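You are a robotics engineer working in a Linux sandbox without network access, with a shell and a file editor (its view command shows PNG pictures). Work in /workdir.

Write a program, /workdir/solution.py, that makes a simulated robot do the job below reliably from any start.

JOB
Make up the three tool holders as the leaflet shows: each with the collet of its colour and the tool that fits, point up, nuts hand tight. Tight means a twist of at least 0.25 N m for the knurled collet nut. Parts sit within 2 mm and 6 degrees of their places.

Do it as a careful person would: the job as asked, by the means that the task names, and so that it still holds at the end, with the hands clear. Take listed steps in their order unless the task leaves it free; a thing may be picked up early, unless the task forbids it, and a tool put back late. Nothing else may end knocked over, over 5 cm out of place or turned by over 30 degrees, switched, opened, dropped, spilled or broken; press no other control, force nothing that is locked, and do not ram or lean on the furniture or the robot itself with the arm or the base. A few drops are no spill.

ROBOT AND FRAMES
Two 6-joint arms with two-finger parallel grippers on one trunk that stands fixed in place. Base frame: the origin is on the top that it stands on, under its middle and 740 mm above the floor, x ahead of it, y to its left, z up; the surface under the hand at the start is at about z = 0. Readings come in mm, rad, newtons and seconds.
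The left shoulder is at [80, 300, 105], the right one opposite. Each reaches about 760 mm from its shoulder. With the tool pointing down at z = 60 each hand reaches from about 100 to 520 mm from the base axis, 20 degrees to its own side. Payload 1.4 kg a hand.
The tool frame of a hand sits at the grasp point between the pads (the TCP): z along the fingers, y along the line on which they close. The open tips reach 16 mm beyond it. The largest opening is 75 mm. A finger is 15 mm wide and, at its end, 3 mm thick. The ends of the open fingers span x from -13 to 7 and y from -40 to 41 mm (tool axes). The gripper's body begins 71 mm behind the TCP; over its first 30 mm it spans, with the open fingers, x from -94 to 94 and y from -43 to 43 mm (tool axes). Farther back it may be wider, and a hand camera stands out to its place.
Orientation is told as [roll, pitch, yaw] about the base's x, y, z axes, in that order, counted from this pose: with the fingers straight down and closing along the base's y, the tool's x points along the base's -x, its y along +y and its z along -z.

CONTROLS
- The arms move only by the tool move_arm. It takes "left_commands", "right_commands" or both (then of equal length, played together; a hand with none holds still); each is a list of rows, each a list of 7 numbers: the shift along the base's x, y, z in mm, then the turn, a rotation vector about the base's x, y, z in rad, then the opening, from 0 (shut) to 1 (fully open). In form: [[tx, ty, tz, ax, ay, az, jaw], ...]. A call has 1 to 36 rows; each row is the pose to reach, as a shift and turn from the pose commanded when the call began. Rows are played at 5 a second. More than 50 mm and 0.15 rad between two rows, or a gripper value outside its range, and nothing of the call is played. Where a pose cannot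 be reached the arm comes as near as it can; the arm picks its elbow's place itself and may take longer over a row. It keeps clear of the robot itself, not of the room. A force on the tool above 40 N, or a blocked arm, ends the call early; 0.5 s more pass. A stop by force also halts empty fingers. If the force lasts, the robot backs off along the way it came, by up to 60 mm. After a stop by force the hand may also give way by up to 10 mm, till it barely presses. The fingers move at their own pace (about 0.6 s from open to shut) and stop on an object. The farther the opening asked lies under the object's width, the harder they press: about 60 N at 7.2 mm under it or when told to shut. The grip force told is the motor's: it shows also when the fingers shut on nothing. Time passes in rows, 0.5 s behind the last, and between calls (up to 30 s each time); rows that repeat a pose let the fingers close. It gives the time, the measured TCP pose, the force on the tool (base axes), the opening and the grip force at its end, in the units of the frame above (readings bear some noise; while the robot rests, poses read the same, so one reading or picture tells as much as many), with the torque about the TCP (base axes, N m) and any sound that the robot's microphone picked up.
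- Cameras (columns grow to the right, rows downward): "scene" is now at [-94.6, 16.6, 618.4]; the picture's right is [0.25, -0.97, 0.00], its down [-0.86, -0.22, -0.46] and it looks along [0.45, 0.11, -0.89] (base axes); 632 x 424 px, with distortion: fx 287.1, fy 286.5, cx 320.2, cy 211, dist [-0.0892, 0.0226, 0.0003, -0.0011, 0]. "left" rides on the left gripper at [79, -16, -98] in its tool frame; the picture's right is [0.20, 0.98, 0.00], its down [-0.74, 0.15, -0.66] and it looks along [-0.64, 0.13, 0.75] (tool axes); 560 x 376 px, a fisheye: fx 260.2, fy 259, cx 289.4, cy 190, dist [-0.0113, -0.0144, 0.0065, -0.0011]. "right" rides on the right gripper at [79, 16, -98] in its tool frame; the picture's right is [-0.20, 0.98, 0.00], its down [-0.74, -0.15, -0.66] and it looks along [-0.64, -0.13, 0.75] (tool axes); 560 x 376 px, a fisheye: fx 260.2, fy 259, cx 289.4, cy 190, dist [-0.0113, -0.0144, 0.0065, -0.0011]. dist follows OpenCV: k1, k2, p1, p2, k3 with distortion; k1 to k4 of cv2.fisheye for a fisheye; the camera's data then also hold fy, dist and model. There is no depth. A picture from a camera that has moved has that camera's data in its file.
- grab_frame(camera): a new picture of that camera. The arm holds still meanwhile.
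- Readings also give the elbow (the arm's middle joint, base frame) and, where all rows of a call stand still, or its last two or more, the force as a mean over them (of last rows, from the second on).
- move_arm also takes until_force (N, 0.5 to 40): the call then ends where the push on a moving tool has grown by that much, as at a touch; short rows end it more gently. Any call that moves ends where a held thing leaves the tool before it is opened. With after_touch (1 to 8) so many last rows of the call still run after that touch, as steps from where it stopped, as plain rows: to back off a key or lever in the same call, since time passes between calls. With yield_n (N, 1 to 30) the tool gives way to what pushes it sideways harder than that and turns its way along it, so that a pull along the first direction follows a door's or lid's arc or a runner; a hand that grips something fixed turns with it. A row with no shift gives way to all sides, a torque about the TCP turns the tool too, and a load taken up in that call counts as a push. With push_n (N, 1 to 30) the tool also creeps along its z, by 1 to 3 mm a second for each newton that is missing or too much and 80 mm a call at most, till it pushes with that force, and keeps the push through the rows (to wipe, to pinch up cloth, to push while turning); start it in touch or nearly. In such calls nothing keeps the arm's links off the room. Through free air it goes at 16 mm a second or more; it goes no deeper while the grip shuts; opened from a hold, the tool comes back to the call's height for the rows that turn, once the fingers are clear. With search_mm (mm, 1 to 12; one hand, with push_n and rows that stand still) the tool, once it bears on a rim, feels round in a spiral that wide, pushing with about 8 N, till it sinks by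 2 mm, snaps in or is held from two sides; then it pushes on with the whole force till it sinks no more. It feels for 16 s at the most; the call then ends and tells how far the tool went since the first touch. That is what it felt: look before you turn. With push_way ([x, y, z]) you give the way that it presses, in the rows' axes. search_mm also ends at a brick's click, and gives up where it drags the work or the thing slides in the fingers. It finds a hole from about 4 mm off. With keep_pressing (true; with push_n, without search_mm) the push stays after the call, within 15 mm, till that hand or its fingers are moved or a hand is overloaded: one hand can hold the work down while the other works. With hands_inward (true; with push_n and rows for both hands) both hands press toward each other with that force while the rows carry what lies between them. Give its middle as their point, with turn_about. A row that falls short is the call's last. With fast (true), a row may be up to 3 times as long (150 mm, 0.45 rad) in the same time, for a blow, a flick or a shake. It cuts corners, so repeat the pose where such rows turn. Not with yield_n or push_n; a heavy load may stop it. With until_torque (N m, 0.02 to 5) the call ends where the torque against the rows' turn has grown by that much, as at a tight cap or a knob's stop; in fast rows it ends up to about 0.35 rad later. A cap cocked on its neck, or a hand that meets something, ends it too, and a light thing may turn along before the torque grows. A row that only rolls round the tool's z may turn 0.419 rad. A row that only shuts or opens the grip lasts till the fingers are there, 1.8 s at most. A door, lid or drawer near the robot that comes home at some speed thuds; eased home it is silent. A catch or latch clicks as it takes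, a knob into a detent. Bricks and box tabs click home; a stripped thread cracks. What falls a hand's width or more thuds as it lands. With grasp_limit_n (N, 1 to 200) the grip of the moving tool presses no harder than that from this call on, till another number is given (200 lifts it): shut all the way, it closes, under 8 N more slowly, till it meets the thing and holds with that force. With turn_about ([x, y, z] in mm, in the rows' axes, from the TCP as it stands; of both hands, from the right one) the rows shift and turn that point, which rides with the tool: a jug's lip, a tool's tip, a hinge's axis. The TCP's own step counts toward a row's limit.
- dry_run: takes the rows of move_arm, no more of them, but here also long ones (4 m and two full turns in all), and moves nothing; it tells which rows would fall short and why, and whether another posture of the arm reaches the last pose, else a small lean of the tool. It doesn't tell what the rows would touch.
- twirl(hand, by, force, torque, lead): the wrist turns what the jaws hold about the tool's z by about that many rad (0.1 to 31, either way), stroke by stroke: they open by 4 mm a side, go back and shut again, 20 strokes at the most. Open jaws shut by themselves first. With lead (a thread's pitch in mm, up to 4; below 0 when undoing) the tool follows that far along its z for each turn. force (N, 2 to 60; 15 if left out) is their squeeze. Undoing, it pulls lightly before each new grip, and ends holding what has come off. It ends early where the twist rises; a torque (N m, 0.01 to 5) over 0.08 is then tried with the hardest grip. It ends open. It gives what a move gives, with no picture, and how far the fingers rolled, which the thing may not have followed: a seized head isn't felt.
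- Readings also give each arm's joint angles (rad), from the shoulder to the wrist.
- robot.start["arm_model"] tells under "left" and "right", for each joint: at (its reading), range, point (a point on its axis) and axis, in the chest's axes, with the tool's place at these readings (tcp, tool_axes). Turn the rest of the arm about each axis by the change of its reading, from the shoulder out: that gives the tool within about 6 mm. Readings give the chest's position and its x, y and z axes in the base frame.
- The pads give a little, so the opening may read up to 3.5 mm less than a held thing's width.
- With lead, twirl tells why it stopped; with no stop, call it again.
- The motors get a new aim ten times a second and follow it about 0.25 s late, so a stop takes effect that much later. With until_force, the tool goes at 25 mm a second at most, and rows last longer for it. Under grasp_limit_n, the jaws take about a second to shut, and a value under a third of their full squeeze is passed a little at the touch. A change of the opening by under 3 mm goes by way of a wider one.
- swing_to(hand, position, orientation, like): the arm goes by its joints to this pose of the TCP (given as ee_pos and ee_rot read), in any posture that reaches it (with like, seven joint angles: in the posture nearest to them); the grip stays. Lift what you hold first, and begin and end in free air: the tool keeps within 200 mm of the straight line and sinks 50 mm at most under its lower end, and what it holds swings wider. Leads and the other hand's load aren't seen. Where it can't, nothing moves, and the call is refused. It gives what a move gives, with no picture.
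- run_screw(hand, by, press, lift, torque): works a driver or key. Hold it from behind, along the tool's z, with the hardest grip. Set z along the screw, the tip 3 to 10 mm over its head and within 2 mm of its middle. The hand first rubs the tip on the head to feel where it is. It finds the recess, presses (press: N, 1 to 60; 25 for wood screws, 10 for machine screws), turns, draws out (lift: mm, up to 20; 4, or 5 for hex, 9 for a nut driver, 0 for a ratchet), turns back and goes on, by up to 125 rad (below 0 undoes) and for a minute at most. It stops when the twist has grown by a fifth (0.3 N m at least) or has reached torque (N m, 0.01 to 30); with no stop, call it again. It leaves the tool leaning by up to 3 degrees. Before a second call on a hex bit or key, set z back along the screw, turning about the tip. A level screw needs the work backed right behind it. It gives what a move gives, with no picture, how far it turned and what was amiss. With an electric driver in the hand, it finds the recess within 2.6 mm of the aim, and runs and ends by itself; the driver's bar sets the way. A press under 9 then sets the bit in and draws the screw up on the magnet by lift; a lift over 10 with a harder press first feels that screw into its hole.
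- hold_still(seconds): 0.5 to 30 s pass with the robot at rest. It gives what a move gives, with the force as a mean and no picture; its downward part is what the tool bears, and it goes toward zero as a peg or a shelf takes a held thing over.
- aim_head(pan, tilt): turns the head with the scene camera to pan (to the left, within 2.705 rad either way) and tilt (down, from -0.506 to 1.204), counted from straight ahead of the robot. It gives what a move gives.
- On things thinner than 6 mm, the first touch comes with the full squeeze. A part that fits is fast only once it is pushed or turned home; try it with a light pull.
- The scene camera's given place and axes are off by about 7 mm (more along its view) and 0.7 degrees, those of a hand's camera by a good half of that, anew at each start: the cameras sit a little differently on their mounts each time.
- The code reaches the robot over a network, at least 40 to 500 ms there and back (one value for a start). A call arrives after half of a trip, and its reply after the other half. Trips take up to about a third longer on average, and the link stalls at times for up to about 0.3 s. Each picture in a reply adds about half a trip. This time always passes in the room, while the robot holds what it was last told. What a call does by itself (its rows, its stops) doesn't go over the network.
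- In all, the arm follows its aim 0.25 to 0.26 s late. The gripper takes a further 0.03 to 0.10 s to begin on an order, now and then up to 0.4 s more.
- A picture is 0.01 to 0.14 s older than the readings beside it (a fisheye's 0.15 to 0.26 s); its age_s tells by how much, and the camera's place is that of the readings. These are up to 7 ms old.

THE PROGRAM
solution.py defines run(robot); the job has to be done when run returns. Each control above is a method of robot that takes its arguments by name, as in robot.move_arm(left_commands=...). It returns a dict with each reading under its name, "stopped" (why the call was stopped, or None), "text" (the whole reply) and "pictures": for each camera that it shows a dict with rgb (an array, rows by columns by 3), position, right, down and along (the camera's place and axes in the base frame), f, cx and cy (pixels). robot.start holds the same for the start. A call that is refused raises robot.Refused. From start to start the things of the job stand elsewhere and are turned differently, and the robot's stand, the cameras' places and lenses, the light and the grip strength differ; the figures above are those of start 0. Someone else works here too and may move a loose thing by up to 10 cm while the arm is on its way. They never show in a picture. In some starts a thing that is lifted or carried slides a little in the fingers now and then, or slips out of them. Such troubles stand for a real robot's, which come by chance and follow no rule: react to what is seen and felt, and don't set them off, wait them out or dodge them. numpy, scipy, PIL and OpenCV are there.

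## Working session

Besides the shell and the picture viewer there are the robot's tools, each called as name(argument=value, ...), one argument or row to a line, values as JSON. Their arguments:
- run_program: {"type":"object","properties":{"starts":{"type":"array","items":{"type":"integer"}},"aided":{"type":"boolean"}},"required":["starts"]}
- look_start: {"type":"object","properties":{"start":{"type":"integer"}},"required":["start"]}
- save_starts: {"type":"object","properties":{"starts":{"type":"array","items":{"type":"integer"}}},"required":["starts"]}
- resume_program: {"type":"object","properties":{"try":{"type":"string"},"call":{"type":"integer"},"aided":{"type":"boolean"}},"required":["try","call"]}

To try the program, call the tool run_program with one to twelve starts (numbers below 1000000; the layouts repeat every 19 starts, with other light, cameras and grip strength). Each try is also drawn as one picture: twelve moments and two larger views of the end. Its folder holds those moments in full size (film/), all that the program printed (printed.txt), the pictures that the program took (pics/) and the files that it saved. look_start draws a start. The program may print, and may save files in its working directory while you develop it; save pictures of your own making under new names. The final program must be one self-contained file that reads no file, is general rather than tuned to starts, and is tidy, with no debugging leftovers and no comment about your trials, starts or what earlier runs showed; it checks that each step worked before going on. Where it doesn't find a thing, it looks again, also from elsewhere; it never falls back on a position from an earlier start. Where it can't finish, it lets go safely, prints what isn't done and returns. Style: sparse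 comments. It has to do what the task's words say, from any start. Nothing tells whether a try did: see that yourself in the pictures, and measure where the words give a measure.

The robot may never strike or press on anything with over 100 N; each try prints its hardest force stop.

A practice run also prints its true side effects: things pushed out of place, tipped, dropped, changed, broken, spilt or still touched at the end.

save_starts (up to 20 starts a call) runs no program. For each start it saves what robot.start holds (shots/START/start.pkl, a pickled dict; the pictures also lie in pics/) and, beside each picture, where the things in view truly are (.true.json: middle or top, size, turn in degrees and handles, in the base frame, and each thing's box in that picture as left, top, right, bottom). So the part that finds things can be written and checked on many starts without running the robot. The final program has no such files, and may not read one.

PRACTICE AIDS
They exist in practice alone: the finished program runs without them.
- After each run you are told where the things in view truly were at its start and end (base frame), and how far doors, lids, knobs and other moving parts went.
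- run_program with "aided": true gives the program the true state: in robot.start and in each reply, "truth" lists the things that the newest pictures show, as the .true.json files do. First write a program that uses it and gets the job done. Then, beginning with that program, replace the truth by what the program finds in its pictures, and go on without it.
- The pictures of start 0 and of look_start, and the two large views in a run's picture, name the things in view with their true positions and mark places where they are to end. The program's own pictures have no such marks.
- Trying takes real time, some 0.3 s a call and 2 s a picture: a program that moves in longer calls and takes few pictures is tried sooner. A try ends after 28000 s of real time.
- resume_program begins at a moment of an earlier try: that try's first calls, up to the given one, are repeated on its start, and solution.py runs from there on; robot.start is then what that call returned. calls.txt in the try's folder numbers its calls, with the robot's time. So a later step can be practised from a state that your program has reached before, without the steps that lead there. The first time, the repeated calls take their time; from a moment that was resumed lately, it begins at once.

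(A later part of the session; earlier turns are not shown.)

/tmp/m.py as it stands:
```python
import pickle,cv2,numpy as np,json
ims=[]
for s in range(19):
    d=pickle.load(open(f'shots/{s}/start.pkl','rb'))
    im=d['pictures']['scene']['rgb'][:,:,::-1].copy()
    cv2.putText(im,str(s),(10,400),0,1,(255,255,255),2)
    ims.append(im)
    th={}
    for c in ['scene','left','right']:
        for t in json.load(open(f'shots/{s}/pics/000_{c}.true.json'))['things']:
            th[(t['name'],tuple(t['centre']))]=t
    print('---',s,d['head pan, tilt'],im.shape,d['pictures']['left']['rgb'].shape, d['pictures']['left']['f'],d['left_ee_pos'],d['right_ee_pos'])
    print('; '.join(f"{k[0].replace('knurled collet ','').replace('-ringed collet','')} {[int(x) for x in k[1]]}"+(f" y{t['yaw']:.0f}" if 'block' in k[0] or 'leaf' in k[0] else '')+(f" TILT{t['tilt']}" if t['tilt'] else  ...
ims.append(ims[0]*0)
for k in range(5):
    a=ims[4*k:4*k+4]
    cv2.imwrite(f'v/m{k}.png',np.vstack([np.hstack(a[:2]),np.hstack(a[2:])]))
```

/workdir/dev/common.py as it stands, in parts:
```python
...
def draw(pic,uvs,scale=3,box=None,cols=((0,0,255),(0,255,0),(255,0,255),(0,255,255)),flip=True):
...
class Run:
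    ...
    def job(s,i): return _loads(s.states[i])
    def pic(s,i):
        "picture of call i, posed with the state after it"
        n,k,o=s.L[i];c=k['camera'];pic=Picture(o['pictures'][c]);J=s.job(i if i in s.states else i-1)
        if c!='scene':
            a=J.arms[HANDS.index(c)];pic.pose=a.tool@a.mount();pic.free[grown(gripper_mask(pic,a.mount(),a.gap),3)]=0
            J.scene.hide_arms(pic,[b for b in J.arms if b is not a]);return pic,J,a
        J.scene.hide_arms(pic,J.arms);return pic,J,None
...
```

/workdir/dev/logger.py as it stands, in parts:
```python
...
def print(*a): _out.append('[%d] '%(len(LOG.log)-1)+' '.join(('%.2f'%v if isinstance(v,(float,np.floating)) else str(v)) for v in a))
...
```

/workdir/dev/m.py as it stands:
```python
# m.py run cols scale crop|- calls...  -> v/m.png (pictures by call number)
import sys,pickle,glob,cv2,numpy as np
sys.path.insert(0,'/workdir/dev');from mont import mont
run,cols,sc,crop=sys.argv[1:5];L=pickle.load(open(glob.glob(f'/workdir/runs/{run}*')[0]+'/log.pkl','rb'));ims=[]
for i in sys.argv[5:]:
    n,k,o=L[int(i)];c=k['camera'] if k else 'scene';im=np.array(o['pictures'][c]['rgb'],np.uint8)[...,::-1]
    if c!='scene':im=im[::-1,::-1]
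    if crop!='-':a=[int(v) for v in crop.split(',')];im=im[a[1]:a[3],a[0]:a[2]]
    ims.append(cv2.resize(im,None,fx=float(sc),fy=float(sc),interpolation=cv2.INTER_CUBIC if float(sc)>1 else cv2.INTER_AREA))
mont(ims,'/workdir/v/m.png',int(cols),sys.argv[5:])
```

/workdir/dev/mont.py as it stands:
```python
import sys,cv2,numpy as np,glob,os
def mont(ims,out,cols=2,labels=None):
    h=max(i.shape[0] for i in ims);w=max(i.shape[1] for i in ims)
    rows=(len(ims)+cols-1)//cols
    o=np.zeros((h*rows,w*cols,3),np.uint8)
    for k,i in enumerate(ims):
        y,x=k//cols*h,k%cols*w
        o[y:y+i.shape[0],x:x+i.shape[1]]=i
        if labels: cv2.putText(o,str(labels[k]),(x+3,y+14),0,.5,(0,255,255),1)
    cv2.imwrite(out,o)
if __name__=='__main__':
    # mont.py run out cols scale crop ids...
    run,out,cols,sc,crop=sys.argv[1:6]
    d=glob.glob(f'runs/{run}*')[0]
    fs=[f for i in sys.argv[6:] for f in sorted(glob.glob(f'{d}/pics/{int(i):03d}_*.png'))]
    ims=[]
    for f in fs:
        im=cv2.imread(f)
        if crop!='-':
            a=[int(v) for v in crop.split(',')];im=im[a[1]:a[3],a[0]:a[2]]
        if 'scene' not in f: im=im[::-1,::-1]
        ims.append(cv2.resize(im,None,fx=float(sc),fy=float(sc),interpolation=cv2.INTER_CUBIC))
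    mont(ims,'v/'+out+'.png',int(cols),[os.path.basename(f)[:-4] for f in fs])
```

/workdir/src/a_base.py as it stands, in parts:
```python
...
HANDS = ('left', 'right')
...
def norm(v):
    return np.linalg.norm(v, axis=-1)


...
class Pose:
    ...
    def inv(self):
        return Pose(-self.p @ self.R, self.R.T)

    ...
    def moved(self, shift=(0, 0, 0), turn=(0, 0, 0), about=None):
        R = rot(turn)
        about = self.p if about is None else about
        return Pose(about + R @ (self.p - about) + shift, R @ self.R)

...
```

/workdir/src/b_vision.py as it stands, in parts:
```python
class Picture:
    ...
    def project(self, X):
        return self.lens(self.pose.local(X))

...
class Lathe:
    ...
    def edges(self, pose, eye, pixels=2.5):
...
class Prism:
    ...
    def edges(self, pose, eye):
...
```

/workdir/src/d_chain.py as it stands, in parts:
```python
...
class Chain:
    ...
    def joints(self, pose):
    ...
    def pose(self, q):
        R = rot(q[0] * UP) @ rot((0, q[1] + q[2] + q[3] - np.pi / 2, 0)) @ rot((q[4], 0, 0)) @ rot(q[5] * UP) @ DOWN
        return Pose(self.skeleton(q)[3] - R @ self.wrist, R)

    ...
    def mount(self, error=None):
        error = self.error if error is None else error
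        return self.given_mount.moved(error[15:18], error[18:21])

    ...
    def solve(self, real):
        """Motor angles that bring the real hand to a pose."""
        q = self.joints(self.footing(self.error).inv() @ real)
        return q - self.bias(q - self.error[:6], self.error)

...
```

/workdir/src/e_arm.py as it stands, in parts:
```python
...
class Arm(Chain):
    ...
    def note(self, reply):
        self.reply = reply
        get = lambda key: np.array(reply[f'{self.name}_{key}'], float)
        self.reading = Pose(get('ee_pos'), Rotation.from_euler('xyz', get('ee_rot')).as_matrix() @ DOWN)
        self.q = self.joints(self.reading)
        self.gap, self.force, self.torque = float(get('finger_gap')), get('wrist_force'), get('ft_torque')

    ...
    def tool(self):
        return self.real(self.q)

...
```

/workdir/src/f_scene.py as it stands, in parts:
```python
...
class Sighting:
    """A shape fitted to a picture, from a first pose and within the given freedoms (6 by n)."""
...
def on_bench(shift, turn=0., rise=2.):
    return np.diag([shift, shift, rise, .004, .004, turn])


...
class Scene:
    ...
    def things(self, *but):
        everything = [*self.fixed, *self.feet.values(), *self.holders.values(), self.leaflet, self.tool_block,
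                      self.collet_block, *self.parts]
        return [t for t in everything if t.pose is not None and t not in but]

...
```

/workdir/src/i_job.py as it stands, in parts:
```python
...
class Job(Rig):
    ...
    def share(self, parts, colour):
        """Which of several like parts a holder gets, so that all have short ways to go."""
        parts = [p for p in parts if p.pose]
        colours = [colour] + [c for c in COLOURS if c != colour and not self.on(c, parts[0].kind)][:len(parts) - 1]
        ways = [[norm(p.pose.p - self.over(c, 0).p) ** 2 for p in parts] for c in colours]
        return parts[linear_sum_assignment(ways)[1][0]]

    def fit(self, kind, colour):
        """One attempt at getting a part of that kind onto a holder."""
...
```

```bash
cd /workdir; grep -v -E "look|glance|stroke |twist" runs/016_start6/log.txt | cut -c1-190
```

```text
[21] PLAN collet for the red holder 0.01 right 0.20 0.63 [436.84 -30.25   0.05] None
[30] measure collet for the red holder 0.61 [ 0.57  0.53 -0.06] err [-1.1  3.1 -0.1] true [438, -41, 17] tilt 0
[37] measure collet for the red holder 0.57 [ 0.01 -0.02 -0.07] err [-1.1  3.1 -0.1] true [438, -41, 17] tilt 0
[39] regard 1.79 1.79 [ 0.05 -0.06  0.04]  err [-0.9  2.5 -0.9] true [436, -42, 55] tilt 1
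[41] regard 1.79 1.79 [-0.13 -0.04 -0.1 ]  err [ 1.5  0.8 -2.2] true [258, -152, 132] tilt 0
[51] regard 1.80 1.80 [-0.06 -0.02 -0.05]  err [ 1.5  1.1 -2.5] true [259, -151, 123] tilt 1
[51] hover (0, 0, 0) [  0.59   0.13 103.5 ] [ 0.1  0.5 -0.5]
[52]   sank [ 0.17  0.04 87.35] [1.1 0.4 0.8]
[53]   sank [ 0.64  0.8  82.92] [0.9 0.4 6.8]
[57] check collet for the red holder 0.62 0.93 [-0.1   0.19 -0.28] err [-0.1  0.2 -0.3] true [260, -150, 94] tilt 0
[58] PLAN collet for the yellow holder 0.08 right 0.35 0.84 [405.55  34.93   0.18] None
[64] measure collet for the yellow holder 0.54 [-0.74 -0.57 -0.37] err [-2.5 -0.4 -0.4] true [407, 25, 17] tilt 0
[69] measure collet for the yellow holder 0.51 [ 0.56 -0.68 -0.11] err [-1.9 -1.1 -0.1] true [407, 25, 17] tilt 0
[71] regard 1.48 1.48 [-0.07  0.04 -0.08]  err [-2.4 -1.4  0.5] true [406, 24, 53] tilt 0
[73] regard 1.24 1.24 [-0.04  0.08 -0.04]  err [-2.5  0.1  1.1] true [261, -249, 132] tilt 0
[81] regard 1.25 1.25 [ 0.02 -0.03  0.02]  err [-2.6  0.3  1.3] true [262, -251, 118] tilt 0
[81] hover (0, 0, 0) [ -0.6   -0.74 102.34] [-0.5 -0.2 -2.3]
[82]   sank [ 0.11  0.13 89.99] [0.6 0.9 0.8]
[83]   sank [-0.99  0.35 83.67] [ 0.4 -0.6  5.5]
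[87] check collet for the yellow holder 0.60 0.93 [ 0.03  0.02 -0.49] err [ 0.   0.  -0.5] true [260, -250, 94] tilt 0
[88] PLAN collet for the blue holder 0.09 right 0.20 0.42 [162.13  52.13   0.03] None
[94] measure collet for the blue holder 0.54 [ 0.57  0.32 -0.01] err [-0.4  1.  -0. ] true [164, 46, 17] tilt 0
[99] measure collet for the blue holder 0.52 [ 0.34  0.26 -0.09] err [-0.1  1.2 -0.1] true [164, 46, 17] tilt 0
[101] regard 1.61 1.61 [-0.    0.18 -0.01]  err [-0.2  1.4 -0.2] true [163, 44, 58] tilt 1
[103] regard 1.79 1.79 [-0.06  0.06 -0.05]  err [ 1.2 -0.5 -1.5] true [258, -351, 133] tilt 1
[106] regard 1.72 1.72 [-0.02  0.06 -0.01]  err [ 2.1 -0.6 -0.6] true [258, -350, 121] tilt 0
[106] hover (0, 0, 0) [  0.09  -0.7  103.37] [ 2.  -0.1  1.5]
[107]   sank [-0.08  0.01 89.05] [1.2 0.4 1.5]
[108]   sank [ 0.6  -0.64 82.85] [-0.4 -0.5  8.5]
[112] check collet for the blue holder 0.61 0.95 [-0.02 -0.15 -0.55] err [-0.  -0.2 -0.5] true [260, -350, 94] tilt 0
[113] PLAN tool for the red holder 0.27 right 0.35 -1.05 [ 251.39 -610.92    4.61] None
[119] measure tool for the red holder 0.73 [ 0.11  0.09 -0.  ] err [ 0.2 -0.1  0.2] true [245, -621, 37] tilt 0
[122] measure tool for the red holder 0.74 [ 0.06  0.03 -0.  ] err [ 0.9 -0.3  0.4] true [245, -621, 37] tilt 0
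[124] regard 1.61 1.61 [ 0.01 -0.05  0.01]  err [1.1 0.2 1.6] true [246, -622, 77] tilt 0
[126] regard 1.15 1.15 [-0.06  0.04 -0.06]  err [-1.3 -0.2  0.4] true [264, -151, 170] tilt 0
[136] regard 1.40 1.40 [-0.09  0.04 -0.08]  err [-0.7 -0.5  0.6] true [260, -150, 146] tilt 0
[138] regard 1.54 1.54 [-0.06 -0.   -0.05]  err [-0.6 -0.6  0.4] true [260, -150, 146] tilt 0
[143] regard 1.65 1.65 [-0.03  0.   -0.02]  err [-0.9 -0.8  0.2] true [260, -150, 146] tilt 0
[147] regard 1.77 1.77 [-0.09  0.   -0.08]  err [-0.9 -0.7  0.7] true [260, -150, 147] tilt 0
[147] hover (0, 0, 0) [ -0.83  -0.71 114.73] [0.9 0.9 1.6]
[148]   sank [ -0.19   0.48 101.33] [0.5 0.6 1.1]
[149]   sank [-0.31  0.46 90.73] [2.  2.2 1. ]
[150]   sank [-0.66  0.8  79.14] [1.7 1.5 1. ]
[154] check tool for the red holder 0.55 0.49 [ 0.07 -0.14 -0.05] err [ 0.1 -0.2 -0.1] true [260, -150, 110] tilt 0
[155] PLAN tool for the yellow holder 0.08 right 0.35 -1.05 [ 239.89 -502.06    4.3 ] None
[160] measure tool for the yellow holder 0.76 [ 0.16  0.11 -0.  ] err [0.5 1.5 0.1] true [234, -510, 41] tilt 0
[163] measure tool for the yellow holder 0.74 [0.44 0.11 0.  ] err [1.4 0.2 0. ] true [234, -509, 41] tilt 0
[165] regard 2.03 2.03 [0.11 0.07 0.09]  err [1.3 0.2 0.7] true [236, -509, 84] tilt 0
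[167] regard 2.14 2.14 [0.03 0.07 0.03]  err [-0.9  0.5 -0.2] true [263, -252, 174] tilt 0
[174] regard 1.80 1.80 [-0.05  0.08 -0.05]  err [-0.2  0.3  0.6] true [260, -250, 151] tilt 0
[174] hover (0, 0, 0) [ -0.02   0.39 114.63] [-0.3  0.7  0.2]
[175]   sank [ -0.69   0.75 100.38] [1.8 0.8 0.8]
[176]   sank [-0.96  0.95 89.67] [1.5 0.3 1.1]
[177]   sank [-0.28 -0.5  78.77] [1.7 0.9 0.9]
[181] check tool for the yellow holder 0.76 0.54 [-0.   -0.05 -0.19] err [-0.  -0.  -0.2] true [260, -250, 114] tilt 0
[182] PLAN tool for the blue holder 0.10 right 0.35 -1.05 [ 245.68 -557.78    3.79] None
[187] measure tool for the blue holder 0.57 [-0.08  0.07 -0.  ] err [-0.4  2.9 -0.6] true [240, -565, 46] tilt 0
[190] measure tool for the blue holder 0.49 [ 0.03 -0.03  0.  ] err [ 1.7 -1.5 -0.2] true [239, -565, 46] tilt 0
[192] regard 1.21 1.21 [0.01 0.12 0.01]  err [ 1.9 -0.9  0.6] true [240, -565, 86] tilt 0
[194] regard 1.53 1.53 [-0.15  0.27 -0.13]  err [ 0.5 -0.6 -0. ] true [258, -352, 174] tilt 1
[202] regard 1.61 1.61 [-0.21  0.06 -0.17]  err [-0.   0.3 -0.1] true [259, -350, 155] tilt 0
[206] regard 1.55 1.55 [-0.12  0.07 -0.09]  err [ 0.2 -0.  -0.2] true [260, -351, 156] tilt 0
[210] regard 1.76 1.76 [-0.12 -0.09 -0.09]  err [ 0.5  0.1 -1.1] true [259, -350, 156] tilt 0
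[210] hover (0, 0, 0) [ -0.69   0.02 113.45] [ 0.4 -0.5 -0.2]
[211]   sank [  0.17  -0.21 101.74] [ 1.7 -0.5  1. ]
[212]   sank [ 0.17 -0.17 90.84] [0.4 0.8 0.2]
[213]   sank [ 0.49 -0.49 80.13] [1.  0.5 0.5]
[217] check tool for the blue holder 0.51 0.05 [0.03 0.1  0.49] err [ 0.   0.2 -0. ] true [260, -350, 119] tilt 0
[218] PLAN nut 0.35 right 0.20 0.21 [367.29 -67.58  -0.03] None
[225] measure nut 0.62 [-0.47 -1.47 -0.56] err [-0.1 -0.7 -0.6] true [368, -77, 11] tilt 0
[229] measure nut 0.67 [ 0.04 -1.02 -0.34] err [-0.  -0.7 -0.3] true [368, -78, 11] tilt 0
[231] regard 1.76 1.76 [ 0.01 -0.02  0.01]  err [-0.1  0.3 -0.6] true [365, -81, 51] tilt 0
[233] regard 2.21 2.21 [0.04 0.04 0.04]  err [-0.9 -0.5  0.5] true [261, -152, 167] tilt 0
[238] regard 2.19 2.19 [ 0.02 -0.01  0.02]  err [-0.6 -0.1 -0.1] true [260, -150, 113] tilt 0
[238] hover (0, 0, 0) [ -0.48  -0.13 101.89] [-1.5 -1.7 -1.1]
[239]   sank [ 0.29  0.52 95.15] [0.5 1.  5.8]
[243] check nut 0.67 0.78 [ 0.01  0.01 -0.16] err [ 0.   0.  -0.2] true [260, -150, 106] tilt 0
[243] strokes right 0.00 2.03 -0.77
[252]   > stopped in row 23 (right hand): the torque grew by the amount asked; the commanded pose is now the measured one
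[312] TIGHT 25.64 0.71
[316] check nut 0.64 0.70 [ 0.12  0.16 -0.42] err [ 0.1  0.2 -0.4] true [260, -150, 100] tilt 0
[317] PLAN nut 2.77 right 0.20 0.00 [ 161.56 -248.78    0.21] None
[320] TROUBLE nut yellow it is not where it was
[321] PLAN nut 2.80 right 0.20 0.00 [ 161.33 -248.68    0.28] None
[323] TROUBLE nut yellow it is not where it was
[324] PLAN nut 2.78 right 0.20 0.00 [ 161.43 -248.68    0.29] None
[326] TROUBLE nut yellow it is not where it was
[327] PLAN nut 2.79 right 0.20 0.00 [ 161.39 -248.78    0.08] None
[329] TROUBLE nut yellow it is not where it was
[330] PLAN nut 0.35 right 0.35 -1.47 [  79.73 -558.86   -0.02] None
[336] measure nut 0.71 [-0.07  0.36 -0.18] err [ 0.3  0.3 -0.2] true [74, -565, 11] tilt 0
[339] measure nut 0.73 [ 1.09  0.29 -0.01] err [ 1.4  0.6 -0. ] true [74, -565, 11] tilt 0
[341] regard 2.35 2.35 [ 0.02 -0.01  0.02]  err [ 1.8 -0.2  0.7] true [77, -565, 53] tilt 0
[343] regard 2.00 2.00 [ 0.03 -0.02  0.03]  err [-0.3  0.4  0.5] true [261, -352, 187] tilt 0
[350] regard 2.15 2.15 [-0.09  0.01 -0.12]  err [-0.7 -0.2 -0.5] true [261, -350, 114] tilt 0
[350] hover (0, 0, 0) [  0.36  -0.17 102.54] [-0.6  1.4  0.7]
[351]   sank [ 0.12  0.79 95.  ] [ 0.8 -0.3  6.1]
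[355] check nut 0.63 0.89 [ 0.19 -0.01 -0.45] err [ 0.2 -0.  -0.5] true [260, -350, 106] tilt 0
[355] strokes right 0.00 1.19 -1.61
[414] TIGHT 25.62 0.63
[418] check nut 0.57 0.68 [ 0.18 -0.11 -1.02] err [ 0.2 -0.1 -1. ] true [260, -350, 100] tilt 0
[419] END {'yellow': 'its nut: it is not where it was'}
[419] wall 853.48 cpu 93.25 {'aim_head': (1, 2), 'move_arm': (328, 633), 'grab_frame': (90, 126)}
```

```bash
cd /workdir && grep -E "PLAN|TROUBLE|>|SLID|TIGHT|END|wall|hover" runs/016_start9/log.txt | cut -c1-230
```

```text
[21] PLAN collet for the red holder 0.58 left 0.20 0.00 [163.38 230.64   0.05] None
[42] hover (0, 0, 0) [  0.87   0.87 102.51] [-1.   1.9 -0.7]
[49] PLAN collet for the yellow holder 0.08 left 0.35 -0.42 [326.51 179.91   0.17] None
[73] hover (0, 0, 0) [ -0.42  -0.76 102.4 ] [ 0.3 -2.1 -1.7]
[80] PLAN collet for the blue holder 0.01 right 0.20 1.05 [ 132.81 -111.62    0.15] None
[99] hover (0, 0, 0) [  0.15   0.12 102.41] [ 1.3  0.8 -0.2]
[106] PLAN tool for the red holder 0.30 right 0.35 -1.05 [ 210.61 -396.64    4.11] None
[118] TROUBLE tool red it is not where it was
[119] PLAN tool for the red holder 0.38 right 0.35 0.21 [ 209.85 -397.29    4.38] None
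[132] TROUBLE tool red it is not where it was
[133] PLAN tool for the red holder 0.61 right 0.35 -1.88 [ 210.42 -397.01    4.27] None
[143] TROUBLE tool red it is not where it was
[144] PLAN tool for the red holder 0.74 right 0.35 1.05 [ 210.01 -397.06    4.28] None
[162] hover (0, 0, 0) [  0.47   0.11 113.73] [-0.1  1.8  0.9]
[186] hover (0, 0, 0) [ -0.11   1.41 113.04] [ 0.2  0.8 -0.2]
[193] hover (0, 0, 0) [ -0.     0.68 112.85] [ 0.6  1.4 -0.6]
[201] PLAN tool for the yellow holder 0.85 right 0.20 -0.42 [ 174.61 -290.32    3.91] None
[205]   > right hand out of reach, approached as far as the arm can: row 4 (row 4: the arm would meet the robot's body; short by 5.0 mm and 0.0 rad)
[207] TROUBLE tool yellow out of reach
[208] PLAN tool for the yellow holder 1.51 right 0.20 0.84 [ 174.66 -290.32    3.9 ] None
[212]   > right hand out of reach, approached as far as the arm can: row 2 (row 2: the arm would meet the robot's body; short by 7.0 mm and 0.0 rad)
[214] TROUBLE tool yellow out of reach
[215] PLAN tool for the yellow holder 2.34 right 0.20 -0.42 [ 174.59 -290.42    3.89] None
[219]   > right hand out of reach, approached as far as the arm can: row 4 (row 4: the arm would meet the robot's body; short by 6.0 mm and 0.0 rad)
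[221] TROUBLE tool yellow out of reach
[222] PLAN tool for the yellow holder 2.61 right 0.40 1.47 [ 174.62 -290.31    3.91] None
[234] TROUBLE tool yellow it is not where it was
[235] PLAN tool for the blue holder 0.19 right 0.35 -0.84 [ 191.71 -343.79    3.95] None
[267] hover (0, 0, 0) [  0.07   0.01 114.  ] [ 0.8  0.3 -0.7]
[279] PLAN nut 0.38 left 0.35 -0.42 [407.29 149.79  -0.11] None
[294] regard 1.55 2.23 [ 0.35  0.09 -0.37] SLID 0.35 err [-0.1 -0.   0.3] true [261, 2, 173] tilt 3
[299] hover (0, 0, 0) [ -0.57  -0.39 101.87] [-0.3  1.7 -1.8]
[341]   > stopped in row 3 (right hand): the torque grew by the amount asked; the commanded pose is now the measured one
[366]   > stopped in row 4 (right hand): the torque grew by the amount asked; the commanded pose is now the measured one
[374]   > stopped in row 3 (right hand): the torque grew by the amount asked; the commanded pose is now the measured one
[382]   > stopped in row 3 (right hand): the torque grew by the amount asked; the commanded pose is now the measured one
[394]   > stopped in row 3 (right hand): the torque grew by the amount asked; the commanded pose is now the measured one
[403] TIGHT 25.82 0.88
[408] PLAN nut 0.38 right 0.35 0.63 [ 409.22 -211.23   -0.05] None
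[430] hover (0, 0, 0) [  0.    -0.64 102.72] [ 0.3 -0.3  0.3]
[494] TIGHT 25.58 0.65
[499] END {'yellow': 'its tool: it is not where it was'}
[499] wall 934.62 cpu 80.26 {'aim_head': (1, 3), 'move_arm': (395, 710), 'grab_frame': (103, 144)}
```

```bash
cd /workdir && awk -F'[][]' '$2>=106 && $2<=278' runs/016_start9/log.txt | cut -c1-170; awk -F'[][]' '$2>=316 && $2<=324' runs/016_start6/log.txt | cut -c1-170;
```

```text
[106] glance 0.77 336 [-2.6 -5.5  2.4] [ 0.  -0.1 -0.1]
[106] PLAN tool for the red holder 0.30 right 0.35 -1.05 [ 210.61 -396.64    4.11] None
[108] look 0.00 0 [0. 0. 0.] [0. 0. 0.]
[112] look 0.00 0 [0. 0. 0.] [0. 0. 0.]
[112] measure tool for the red holder 0.66 [ 0.1   0.18 -0.  ] err [-1.   2.   0.5] true [194, -392, 37] tilt 0
[116] look 0.00 0 [0. 0. 0.] [0. 0. 0.]
[116] measure tool for the red holder 0.00 [0. 0. 0.] err [-1.   1.4  0.6] true [194, -392, 37] tilt 0
[118] TROUBLE tool red it is not where it was
[119] glance 0.78 340 [-3.1 -5.7  2.6] [ 0.1 -0.2 -0. ]
[119] PLAN tool for the red holder 0.38 right 0.35 0.21 [ 209.85 -397.29    4.38] None
[121] look 0.67 466 [0.  1.  0.2] [-0.1 -0.  -0.2]
[125] look 0.60 376 [-0.2  1.1  0.4] [-0.1 -0.1 -0. ]
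[125] measure tool for the red holder 0.61 [-0.02 -0.16  0.  ] err [ 0.1 -0.   0.2] true [194, -392, 37] tilt 0
[130] look 0.62 382 [0.2 0.6 0.3] [-0.1 -0.  -0. ]
[130] measure tool for the red holder 0.00 [0. 0. 0.] err [0.2 0.1 0.2] true [194, -392, 37] tilt 0
[132] TROUBLE tool red it is not where it was
[133] glance 0.78 342 [-3.3 -5.7  2.4] [ 0.1 -0.2 -0. ]
[133] PLAN tool for the red holder 0.61 right 0.35 -1.88 [ 210.42 -397.01    4.27] None
[135] look 0.00 0 [0. 0. 0.] [0. 0. 0.]
[138] look 0.00 0 [0. 0. 0.] [0. 0. 0.]
[138] measure tool for the red holder 0.69 [ 0.16  0.02 -0.  ] err [-0.3  0.7 -0.1] true [194, -392, 37] tilt 0
[141] look 0.00 0 [0. 0. 0.] [0. 0. 0.]
[141] measure tool for the red holder 0.00 [-0.61  0.25  0.  ] err [-0.5  0.2  0. ] true [193, -391, 37] tilt 0
[143] TROUBLE tool red it is not where it was
[144] glance 0.78 340 [-3.1 -5.8  2.5] [ 0.1 -0.2 -0. ]
[144] PLAN tool for the red holder 0.74 right 0.35 1.05 [ 210.01 -397.06    4.28] None
[146] look 0.63 191 [ 0.1 -0.  -0. ] [-0.  -0.1 -0.1]
[149] look 0.64 138 [ 0.3  0.3 -0.2] [ 0.2 -0.   0. ]
[149] measure tool for the red holder 0.72 [-0.78  0.52 -0.  ] err [1.  0.5 0. ] true [193, -391, 37] tilt 0
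[153] look 0.63 215 [ 0.   0.1 -0.1] [ 0. -0.  0.]
[153] measure tool for the red holder 0.73 [-0.5   0.41 -0.  ] err [ 1.2 -0.   0. ] true [193, -391, 37] tilt 0
[155] look 0.63 306 [-0.3 -0.1 -0.1] [ 0.1  0.  -0. ]
[155] regard 1.89 1.89 [0.04 0.14 0.03]  err [ 0.2  0.2 -0.6] true [195, -391, 79] tilt 0
[157] look 0.71 293 [ 0.1 -0.9  0.2] [-0.1 -0.2  0. ]
[157] regard 1.51 1.51 [-0.06 -0.28 -0.04]  err [-0.1  0.1 -0.1] true [260, -2, 169] tilt 0
[162] look 0.71 347 [ 0.2 -0.6 -0.2] [-0.2 -0.1 -0. ]
[162] regard 1.62 1.62 [-0.05  0.   -0.04]  err [-0.5 -0.8 -0.3] true [261, 1, 147] tilt 0
[162] hover (0, 0, 0) [  0.47   0.11 113.73] [-0.1  1.8  0.9]
[163]   sank [  1.36   1.97 110.52] [0.1 0.1 5.6]
[166] look 0.72 342 [ 0.3 -0.6  0.1] [-0.1 -0.2 -0. ]
[166] regard 1.45 1.45 [-0.04 -0.03 -0.04]  err [-0.4  0.1  0.1] true [261, 1, 147] tilt 0
[173] look 0.72 348 [-0.1 -0.1  0.3] [ 0.  -0.2  0.1]
[173] regard 1.46 1.46 [-0.01  0.01 -0.01]  err [0.  0.5 0.8] true [260, 1, 146] tilt 0
[180] look 0.71 347 [-0.4  0.  -0. ] [-0.1 -0.1  0.1]
[180] regard 1.56 1.56 [-0.02 -0.02 -0.01]  err [-0.5 -0.3  0.7] true [260, 1, 146] tilt 0
[186] look 0.71 341 [-0.6  0.1 -0.2] [-0.1 -0.   0.1]
[186] regard 1.53 1.53 [-0.01  0.03 -0.01]  err [ 0.  -0.6  0. ] true [260, 2, 146] tilt 1
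[186] hover (0, 0, 0) [ -0.11   1.41 113.04] [ 0.2  0.8 -0.2]
[187]   sank [  1.22   1.67 110.74] [0.9 2.3 5. ]
[193] look 0.70 341 [-0.7  0.  -0.2] [-0.1 -0.   0.1]
[193] regard 1.54 1.54 [-0.01 -0.04 -0.01]  err [-0.9 -0.4 -0.1] true [261, 1, 146] tilt 1
[193] hover (0, 0, 0) [ -0.     0.68 112.85] [ 0.6  1.4 -0.6]
[194]   sank [-0.5  -1.43 99.6 ] [0.4 1.8 0.8]
[195]   sank [-0.83 -1.08 88.06] [2.1 1.9 0.8]
[196]   sank [-0.3  -1.65 77.86] [0.2 0.7 0.2]
[200] look 0.70 347 [-0.5  0.3 -0.2] [-0.1 -0.1  0.2]
[200] check tool for the red holder 0.62 0.46 [-0.1   0.07  0.07] err [-0.1  0.1  0.1] true [260, 0, 110] tilt 0
[201] glance 0.78 341 [-2.9 -5.8  2.4] [ 0.1 -0.2 -0.1]
[201] PLAN tool for the yellow holder 0.85 right 0.20 -0.42 [ 174.61 -290.32    3.91] None
[203] look 0.71 540 [ 0.5  0.2 -0.5] [-0.  -0.   0.2]
[205]   > right hand out of reach, approached as far as the arm can: row 4 (row 4: the arm would meet the robot's body; short by 5.0 mm and 0.0 rad)
[207] TROUBLE tool yellow out of reach
[208] glance 0.78 341 [-3.1 -6.   2.4] [ 0.1 -0.2 -0. ]
[208] PLAN tool for the yellow holder 1.51 right 0.20 0.84 [ 174.66 -290.32    3.9 ] None
[210] look 0.65 303 [-0.1  0.2 -0.2] [ 0.1  0.  -0.1]
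[212]   > right hand out of reach, approached as far as the arm can: row 2 (row 2: the arm would meet the robot's body; short by 7.0 mm and 0.0 rad)
[214] TROUBLE tool yellow out of reach
[215] glance 0.78 344 [-2.9 -6.2  2.6] [ 0.1 -0.2 -0. ]
[215] PLAN tool for the yellow holder 2.34 right 0.20 -0.42 [ 174.59 -290.42    3.89] None
[217] look 0.70 535 [ 0.6  0.1 -0.3] [-0. -0. -0.]
[219]   > right hand out of reach, approached as far as the arm can: row 4 (row 4: the arm would meet the robot's body; short by 6.0 mm and 0.0 rad)
[221] TROUBLE tool yellow out of reach
[222] glance 0.78 340 [-3.1 -6.2  2.3] [ 0.1 -0.2 -0. ]
[222] PLAN tool for the yellow holder 2.61 right 0.40 1.47 [ 174.62 -290.31    3.91] None
[224] look 0.65 33 [0. 0. 0.] [0. 0. 0.]
[229] look 0.55 33 [0. 0. 0.] [0. 0. 0.]
[229] measure tool for the yellow holder 0.51 [ 0.24 -0.26 -0.  ] err [ 0.7 -0.5  0. ] true [160, -285, 41] tilt 0
[232] look 0.66 126 [-0.1  0.3 -0.8] [0.2 0.2 0.1]
[232] measure tool for the yellow holder 0.30 [-0.07  0.06 -0.  ] err [-0.6 -0.   0.1] true [160, -285, 41] tilt 0
[234] TROUBLE tool yellow it is not where it was
[235] glance 0.79 231 [-2.7 -5.1  3. ] [ 0.1 -0.1 -0.1]
[235] PLAN tool for the blue holder 0.19 right 0.35 -0.84 [ 191.71 -343.79    3.95] None
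[237] look 0.77 198 [ 0.4 -0.2 -0.4] [-0.  -0.1  0.1]
[240] look 0.70 211 [ 0.4 -0.3 -0.4] [-0.1 -0.  -0. ]
[240] measure tool for the blue holder 0.54 [-0.09  0.02  0.  ] err [-0.5 -0.1 -0.3] true [177, -338, 46] tilt 0
[245] look 0.69 199 [ 1.2 -0.4 -0.1] [-0.1 -0.2 -0.1]
[245] measure tool for the blue holder 0.52 [-0.28 -0.15  0.  ] err [ 0.2  0.7 -0.3] true [176, -339, 46] tilt 1
[247] look 0.77 205 [ 0.7 -0.  -0.1] [-0.1 -0.3  0.1]
[247] regard 1.83 1.83 [-0.06  0.08 -0.05]  err [-0.1  0.2  0.4] true [175, -338, 87] tilt 1
[249] look 0.75 711 [-0.1 -0.2  0.1] [-0.  -0.1 -0.2]
[249] regard 1.77 1.77 [-0.01  0.35 -0.03]  err [-0.9  0.6  1.4] true [260, -203, 173] tilt 1
[257] look 0.75 754 [0.  0.4 0.4] [ 0.2 -0.1  0. ]
[257] regard 1.61 1.61 [-0.08 -0.17 -0.05]  err [-0.9  0.4  1.4] true [260, -199, 154] tilt 1
[265] look 0.75 759 [-0.3 -0.2 -0. ] [ 0.  -0.  -0.1]
[265] regard 1.69 1.69 [-0.06 -0.03 -0.05]  err [-1.5 -0.4  0.6] true [261, -201, 154] tilt 0
[267] look 0.75 758 [-0.1 -0.3 -0.2] [-0.2 -0.1 -0. ]
[267] regard 1.81 1.81 [-0.03  0.03 -0.03]  err [-0.9 -1.   0.5] true [261, -199, 155] tilt 0
[267] hover (0, 0, 0) [  0.07   0.01 114.  ] [ 0.8  0.3 -0.7]
[268]   sank [-0.85 -0.91 99.31] [0.6 0.5 1.1]
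[269]   sank [-1.06 -0.82 88.6 ] [1.4 0.3 2.2]
[270]   sank [-0.74 -1.02 78.29] [0.7 0.4 1.5]
[274] look 0.75 743 [-0.2 -0.   0.2] [ 0.  -0.  -0.1]
[274] check tool for the blue holder 0.29 0.04 [-0.07  0.21  0.2 ] err [-0.1  0.3 -0.3] true [260, -200, 119] tilt 0
[276] look 0.68 470 [-0.3 -0.1  0. ] [0.1 0.1 0.1]
[276] check tool for the blue holder 0.19 0.11 [ 0.03 -0.01  0.25] err [ 0.  -0.  -0.3] true [260, -200, 119] tilt 0
[278] look 0.68 535 [ 0.4 -0.2 -0.3] [-0.1  0.1 -0.1]
[278] check tool for the blue holder 0.56 0.11 [ 0.01  0.04 -0.68] err [ 0.   0.1 -1.2] true [260, -200, 119] tilt 0
[316] look 0.71 708 [-0.   0.8 -0. ] [-0.   0.   0.1]
[316] check nut 0.64 0.70 [ 0.12  0.16 -0.42] err [ 0.1  0.2 -0.4] true [260, -150, 100] tilt 0
[317] glance 0.81 281 [-0.1  0.2 -3.9] [-0.  -0.1 -0. ]
[317] PLAN nut 2.77 right 0.20 0.00 [ 161.56 -248.78    0.21] None
[320] look 0.53 353 [0.  0.3 0.1] [ 0.   0.1 -0.1]
[320] TROUBLE nut yellow it is not where it was
[321] glance 0.81 115 [-0.5  0.2 -2.5] [ 0.  -0.1 -0. ]
[321] PLAN nut 2.80 right 0.20 0.00 [ 161.33 -248.68    0.28] None
[323] look 0.55 360 [ 0.1  0.2 -0. ] [-0.   0.2 -0.2]
[323] TROUBLE nut yellow it is not where it was
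[324] glance 0.80 114 [-0.5  0.2 -2.5] [ 0.  -0.1 -0. ]
[324] PLAN nut 2.78 right 0.20 0.00 [ 161.43 -248.68    0.29] None
```

```bash
cd /workdir && python3 dev/m.py 016_start9 3 1.1 - 112 116 130 141 153 232 && cp v/m.png v/m1.png && python3 dev/m.py 016_start6 2 1.3 - 317 320
```

```text
(no output)
```

View /workdir/v/m1.png

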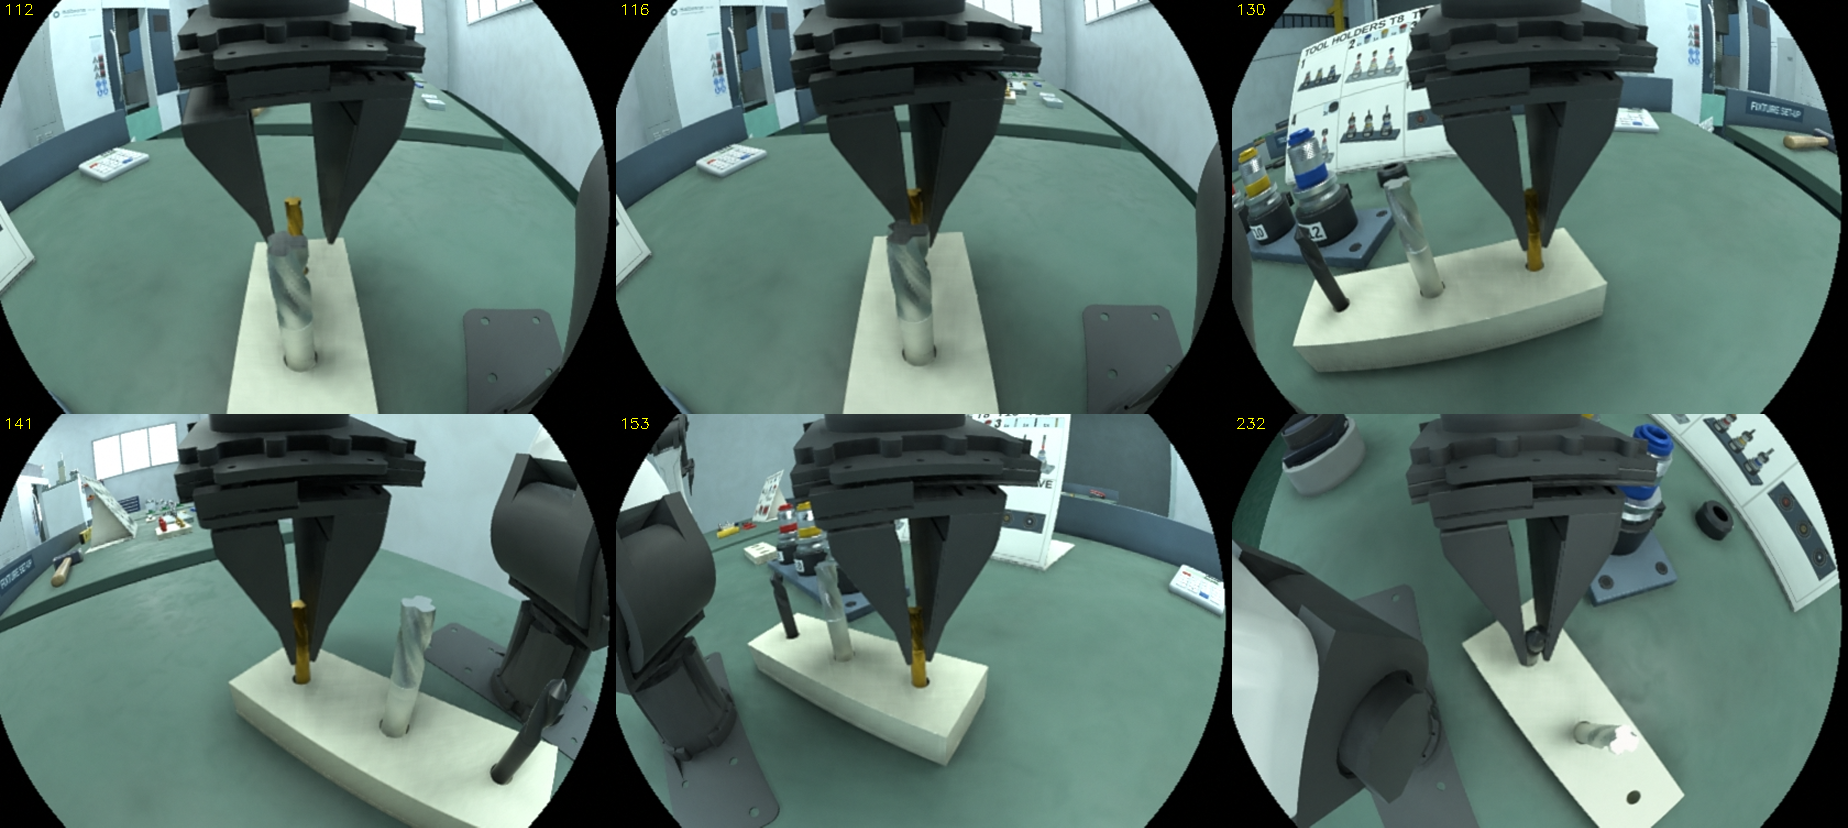

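View /workdir/v/m.png

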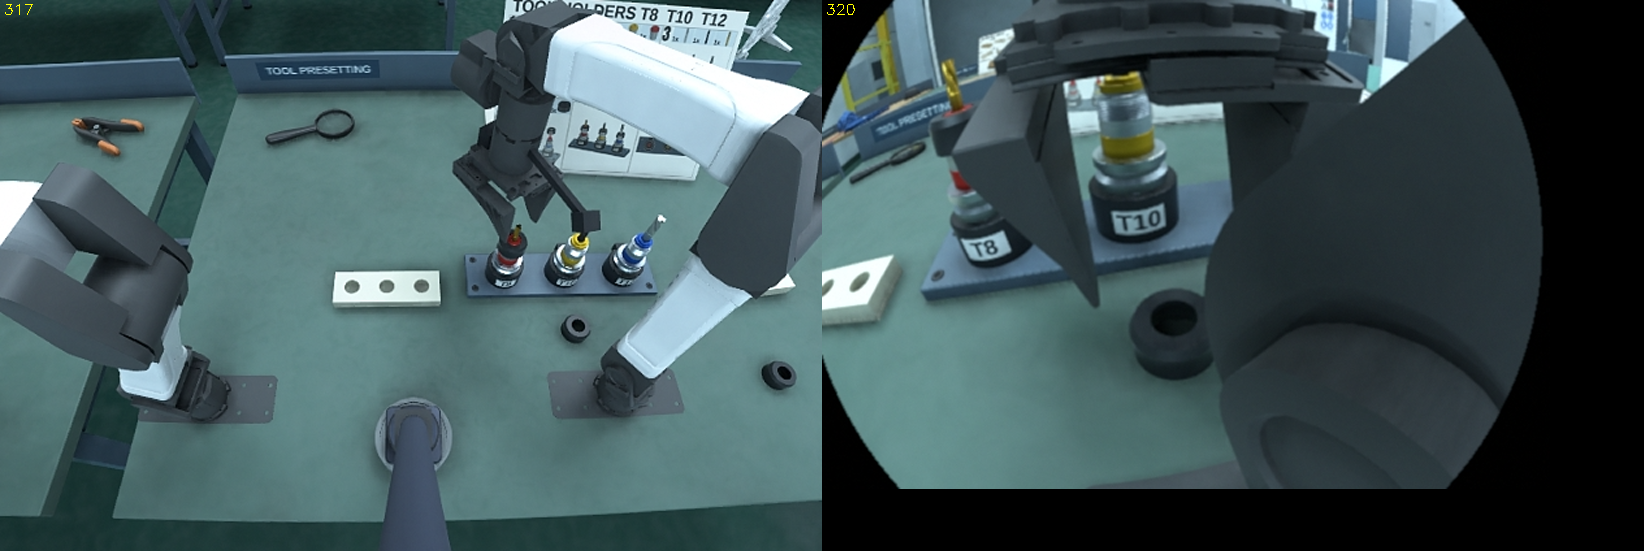

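```bash
cd /workdir && cat > dev/t8.py <<'E'
exec(open('/workdir/dev/common.py').read())
for run in sys.argv[1:]:
  R=Run(run);last=max(R.states);JE=R.job(last)
  for ai,h in enumerate(HANDS):
    A=JE.arms[ai];A.trim=Pose();rows=[];hist=[]
    for i,(n,k,o) in enumerate(R.L):
        if n=='move_arm' and h+'_commands' in k and i-1 in R.states:
            a=R.job(i-1).arms[ai];r=np.array(k[h+'_commands'])
            if len(r)>6:
                for rr in r[:-3]:hist.append(a.joints(a.aim.moved(rr[:3],rr[3:6])))
        if h+'_ee_pos' in o and n!='grab_frame':A.note(o);hist.append(A.q)
        if n=='grab_frame' and k['camera']==h and i in R.states:
            a=R.job(i).arms[ai];b=R.job(i-1).arms[ai]
            if a.views==b.views:continue
            cam=a.tool@a.mount();real=cam@A.mount().inv()
            dq=A.solve(real)-a.q
            st=[]
            for w in (.001,.002,.003,.005):
                x=hist[0].copy()
                for q in hist:x=np.clip(x,q-w,q+w)
                st.append((x-hist[-1])/w)
            rows.append((i,dq,np.array(st),norm(cam.p-JE.scene.fixture.p)))
    rows=[r for r in rows if r[3]<330]
    if len(rows)<8:continue
    dq=np.array([r[1] for r in rows]);st=np.array([r[2] for r in rows])
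    print(run,h,len(rows),'std mrad',1e3*dq.std(0))
    for w in range(4):print('   corr',np.array([np.corrcoef(dq[:,j],st[:,w,j])[0,1] for j in range(6)]),'slope',np.array([1e3*np.polyfit(st[:,w,j],dq[:,j],1)[0] for j in range(6)]))
E
python3 dev/t8.py 016_start9 016_start6
```

```text
016_start9 left 14 std mrad [2.15 4.24 6.79 3.33 2.03 1.36]
   corr [ 0.67  0.35 -0.36  0.05  0.32  0.62] slope [ 1.51  1.55 -2.68  0.17  0.71  0.97]
   corr [ 0.74  0.28 -0.34  0.15  0.31  0.63] slope [ 1.79  1.28 -2.62  0.53  0.75  1.07]
   corr [ 0.77  0.26 -0.31  0.18  0.3   0.7 ] slope [ 1.88  1.15 -2.39  0.64  0.76  1.15]
   corr [ 0.67  0.25 -0.21  0.23  0.37  0.73] slope [ 1.78  1.1  -1.63  0.83  0.96  1.15]
016_start9 right 43 std mrad [2.17 1.46 1.15 1.57 1.68 0.88]
   corr [0.64 0.29 0.24 0.1  0.16 0.09] slope [1.42 0.45 0.28 0.16 0.28 0.09]
   corr [0.65 0.3  0.25 0.14 0.11 0.08] slope [1.5  0.48 0.31 0.25 0.21 0.08]
   corr [0.66 0.33 0.23 0.16 0.12 0.11] slope [1.64 0.54 0.29 0.28 0.25 0.11]
   corr [0.61 0.34 0.19 0.16 0.23 0.17] slope [1.75 0.59 0.25 0.3  0.5  0.19]
016_start6 right 43 std mrad [2.02 1.82 1.26 0.92 1.32 1.94]
   corr [ 0.57 -0.21  0.13  0.11  0.51  0.29] slope [ 1.2  -0.42  0.18  0.11  0.77  0.58]
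   corr [ 0.61 -0.24  0.09  0.13  0.47  0.31] slope [ 1.39 -0.52  0.13  0.13  0.77  0.69]
   corr [ 0.6  -0.25  0.07  0.13  0.44  0.31] slope [ 1.45 -0.6   0.1   0.13  0.72  0.73]
   corr [ 0.5  -0.26  0.05  0.12  0.43  0.3 ] slope [ 1.31 -0.65  0.07  0.12  0.77  0.8 ]
```

```bash
cd /workdir && cat >> dev/t8.py <<'E'
    P=[(b[0],b[1]-a[1],b[2]-a[2]) for a,b in zip(rows,rows[1:]) if abs(a[3]-b[3])<3 and b[0]-a[0]<11]
    for p in P:print(p[0],1e3*p[1],p[2][1])
E
python3 dev/t8.py 016_start9 016_start6 | grep -v corr
```

```text
016_start9 left 14 std mrad [2.15 4.24 6.79 3.33 2.03 1.36]
42 [ 1.26 -0.25 -0.83  2.42  4.65 -1.67] [-0.51 -0.96  0.    0.    1.68 -2.  ]
016_start9 right 43 std mrad [2.17 1.46 1.15 1.57 1.68 0.88]
92 [-1.7   1.2  -1.52 -0.41  2.59  2.23] [-0.32  1.67  0.2  -2.    0.24 -0.75]
166 [-0.11 -1.1  -0.27 -1.06 -0.8   0.64] [ 0.91 -0.36  0.    0.   -1.35 -2.  ]
173 [ 1.7   0.78 -1.89  0.23  1.31 -0.09] [-0.61  0.38 -1.66  2.    1.35  2.  ]
180 [ 0.8   0.37  1.05  0.12 -0.47 -0.79] [-0.3   1.62 -0.22 -0.69 -0.27 -0.01]
186 [ 0.66  0.22  0.61 -0.13  1.5  -0.18] [ 1.8  -0.95  1.55 -1.31 -1.68 -1.67]
193 [ 0.51 -0.29  0.58  0.34 -0.95 -0.23] [ 0.2   0.95 -1.66  2.   -0.05 -0.11]
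245 [-1.29  0.47 -1.55 -2.7   0.23 -0.78] [ 0.   -1.72  0.79 -2.    0.    0.  ]
265 [-2.08 -1.16  2.84  0.85 -1.57  0.47] [-2.   -2.    1.19 -1.14  2.    0.38]
267 [ 1.46  0.9   0.23  0.18 -3.5   0.97] [ 1.91  0.27  0.81  1.43 -2.   -0.38]
418 [-2.12 -2.22  0.47  0.22  1.46 -0.62] [ 0.    2.    2.   -2.    0.97  0.  ]
427 [-4.21  0.11  0.12 -0.85 -1.01 -0.71] [-2.    0.93 -0.24 -0.71  0.96  0.  ]
430 [-1.26 -0.38 -0.31  0.72 -0.49  1.29] [ 0.   -0.27 -0.84  0.67 -1.68 -1.18]
016_start6 right 43 std mrad [2.02 1.82 1.26 0.92 1.32 1.94]
18 [-2.61 -6.64  0.03 -1.79  1.59  2.43] [ 0.  0.  0. -2.  0.  0.]
138 [ 1.33  0.23 -0.57  0.71  0.56 -0.28] [-0.   -0.61  0.35 -0.25  0.86  0.94]
143 [ 1.42  0.35  0.82 -1.19  0.27  0.34] [ 1.82  0.51 -0.35  0.25 -0.37 -0.94]
147 [ 1.7   0.05 -3.04  1.5  -0.22 -0.11] [ 0.15 -0.03  0.67 -2.    0.32  0.57]
206 [-3.54  1.38 -0.66 -1.03 -0.13 -0.43] [-1.19  0.95 -1.18  0.98  1.69  1.25]
210 [ 2.82 -0.85  0.99  0.02  0.86 -0.64] [ 1.19  0.31  0.81 -1.57 -0.41 -1.25]
229 [-0.68  0.02  1.03  0.6  -0.12  0.76] [ 0.58  0.77  0.    0.   -0.78 -2.  ]
323 [-1.22  0.75  0.59 -0.54 -0.26  0.43] [-1.58 -0.81  0.    0.    0.46  0.73]
326 [ 0.3  -0.58  0.57  0.76  0.27 -0.36] [-0.09 -0.    0.    0.    0.48  0.75]
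329 [ 1.37 -0.14 -0.14 -0.01  0.29 -0.14] [ 2.   -0.34  0.18  0.   -1.16 -1.34]
```

```bash
cd /workdir && cat > /tmp/a.py <<'E'
exec(open('/workdir/dev/common.py').read())
ims=[]
for run,i in (('016_start9',274),('016_start9',276),('016_start9',278),('016_start6',217)):
    R=Run(run);pic,J,a=R.pic(i);part=J.scene.tools['blue']
    s=Sighting(pic,part.shape,part.pose,on_bench(.3,rise=3),J.scene.things(part))
    uv=pic.project(s.pose(s.fit.edges.X));h=s.fit.hits>.5
    print(s.score,[round(s.fit.share(k),2) for k in range(5)],len(uv))
    c=uv.mean(0).astype(int);box=(c[0]-60,c[1]-70,c[0]+60,c[1]+70)
    ims+=[draw(pic,[],3,box),draw(pic,[uv[~h],uv[h]],3,box)]
mont(ims,'v/m.png',4)
E
python3 /tmp/a.py
```

```text
0.27641623069162014 [np.float64(0.0), np.float64(0.26), np.float64(0.0), np.float64(0.47), np.float64(0.2)] 71
0.2022432909276572 [np.float64(0.0), np.float64(0.06), np.float64(0.0), np.float64(0.47), np.float64(0.15)] 62
0.5638020121591387 [np.float64(0.0), np.float64(0.45), np.float64(0.0), np.float64(0.54), np.float64(0.58)] 60
0.5090173434190564 [np.float64(0.0), np.float64(0.38), np.float64(0.0), np.float64(0.52), np.float64(0.53)] 73
```

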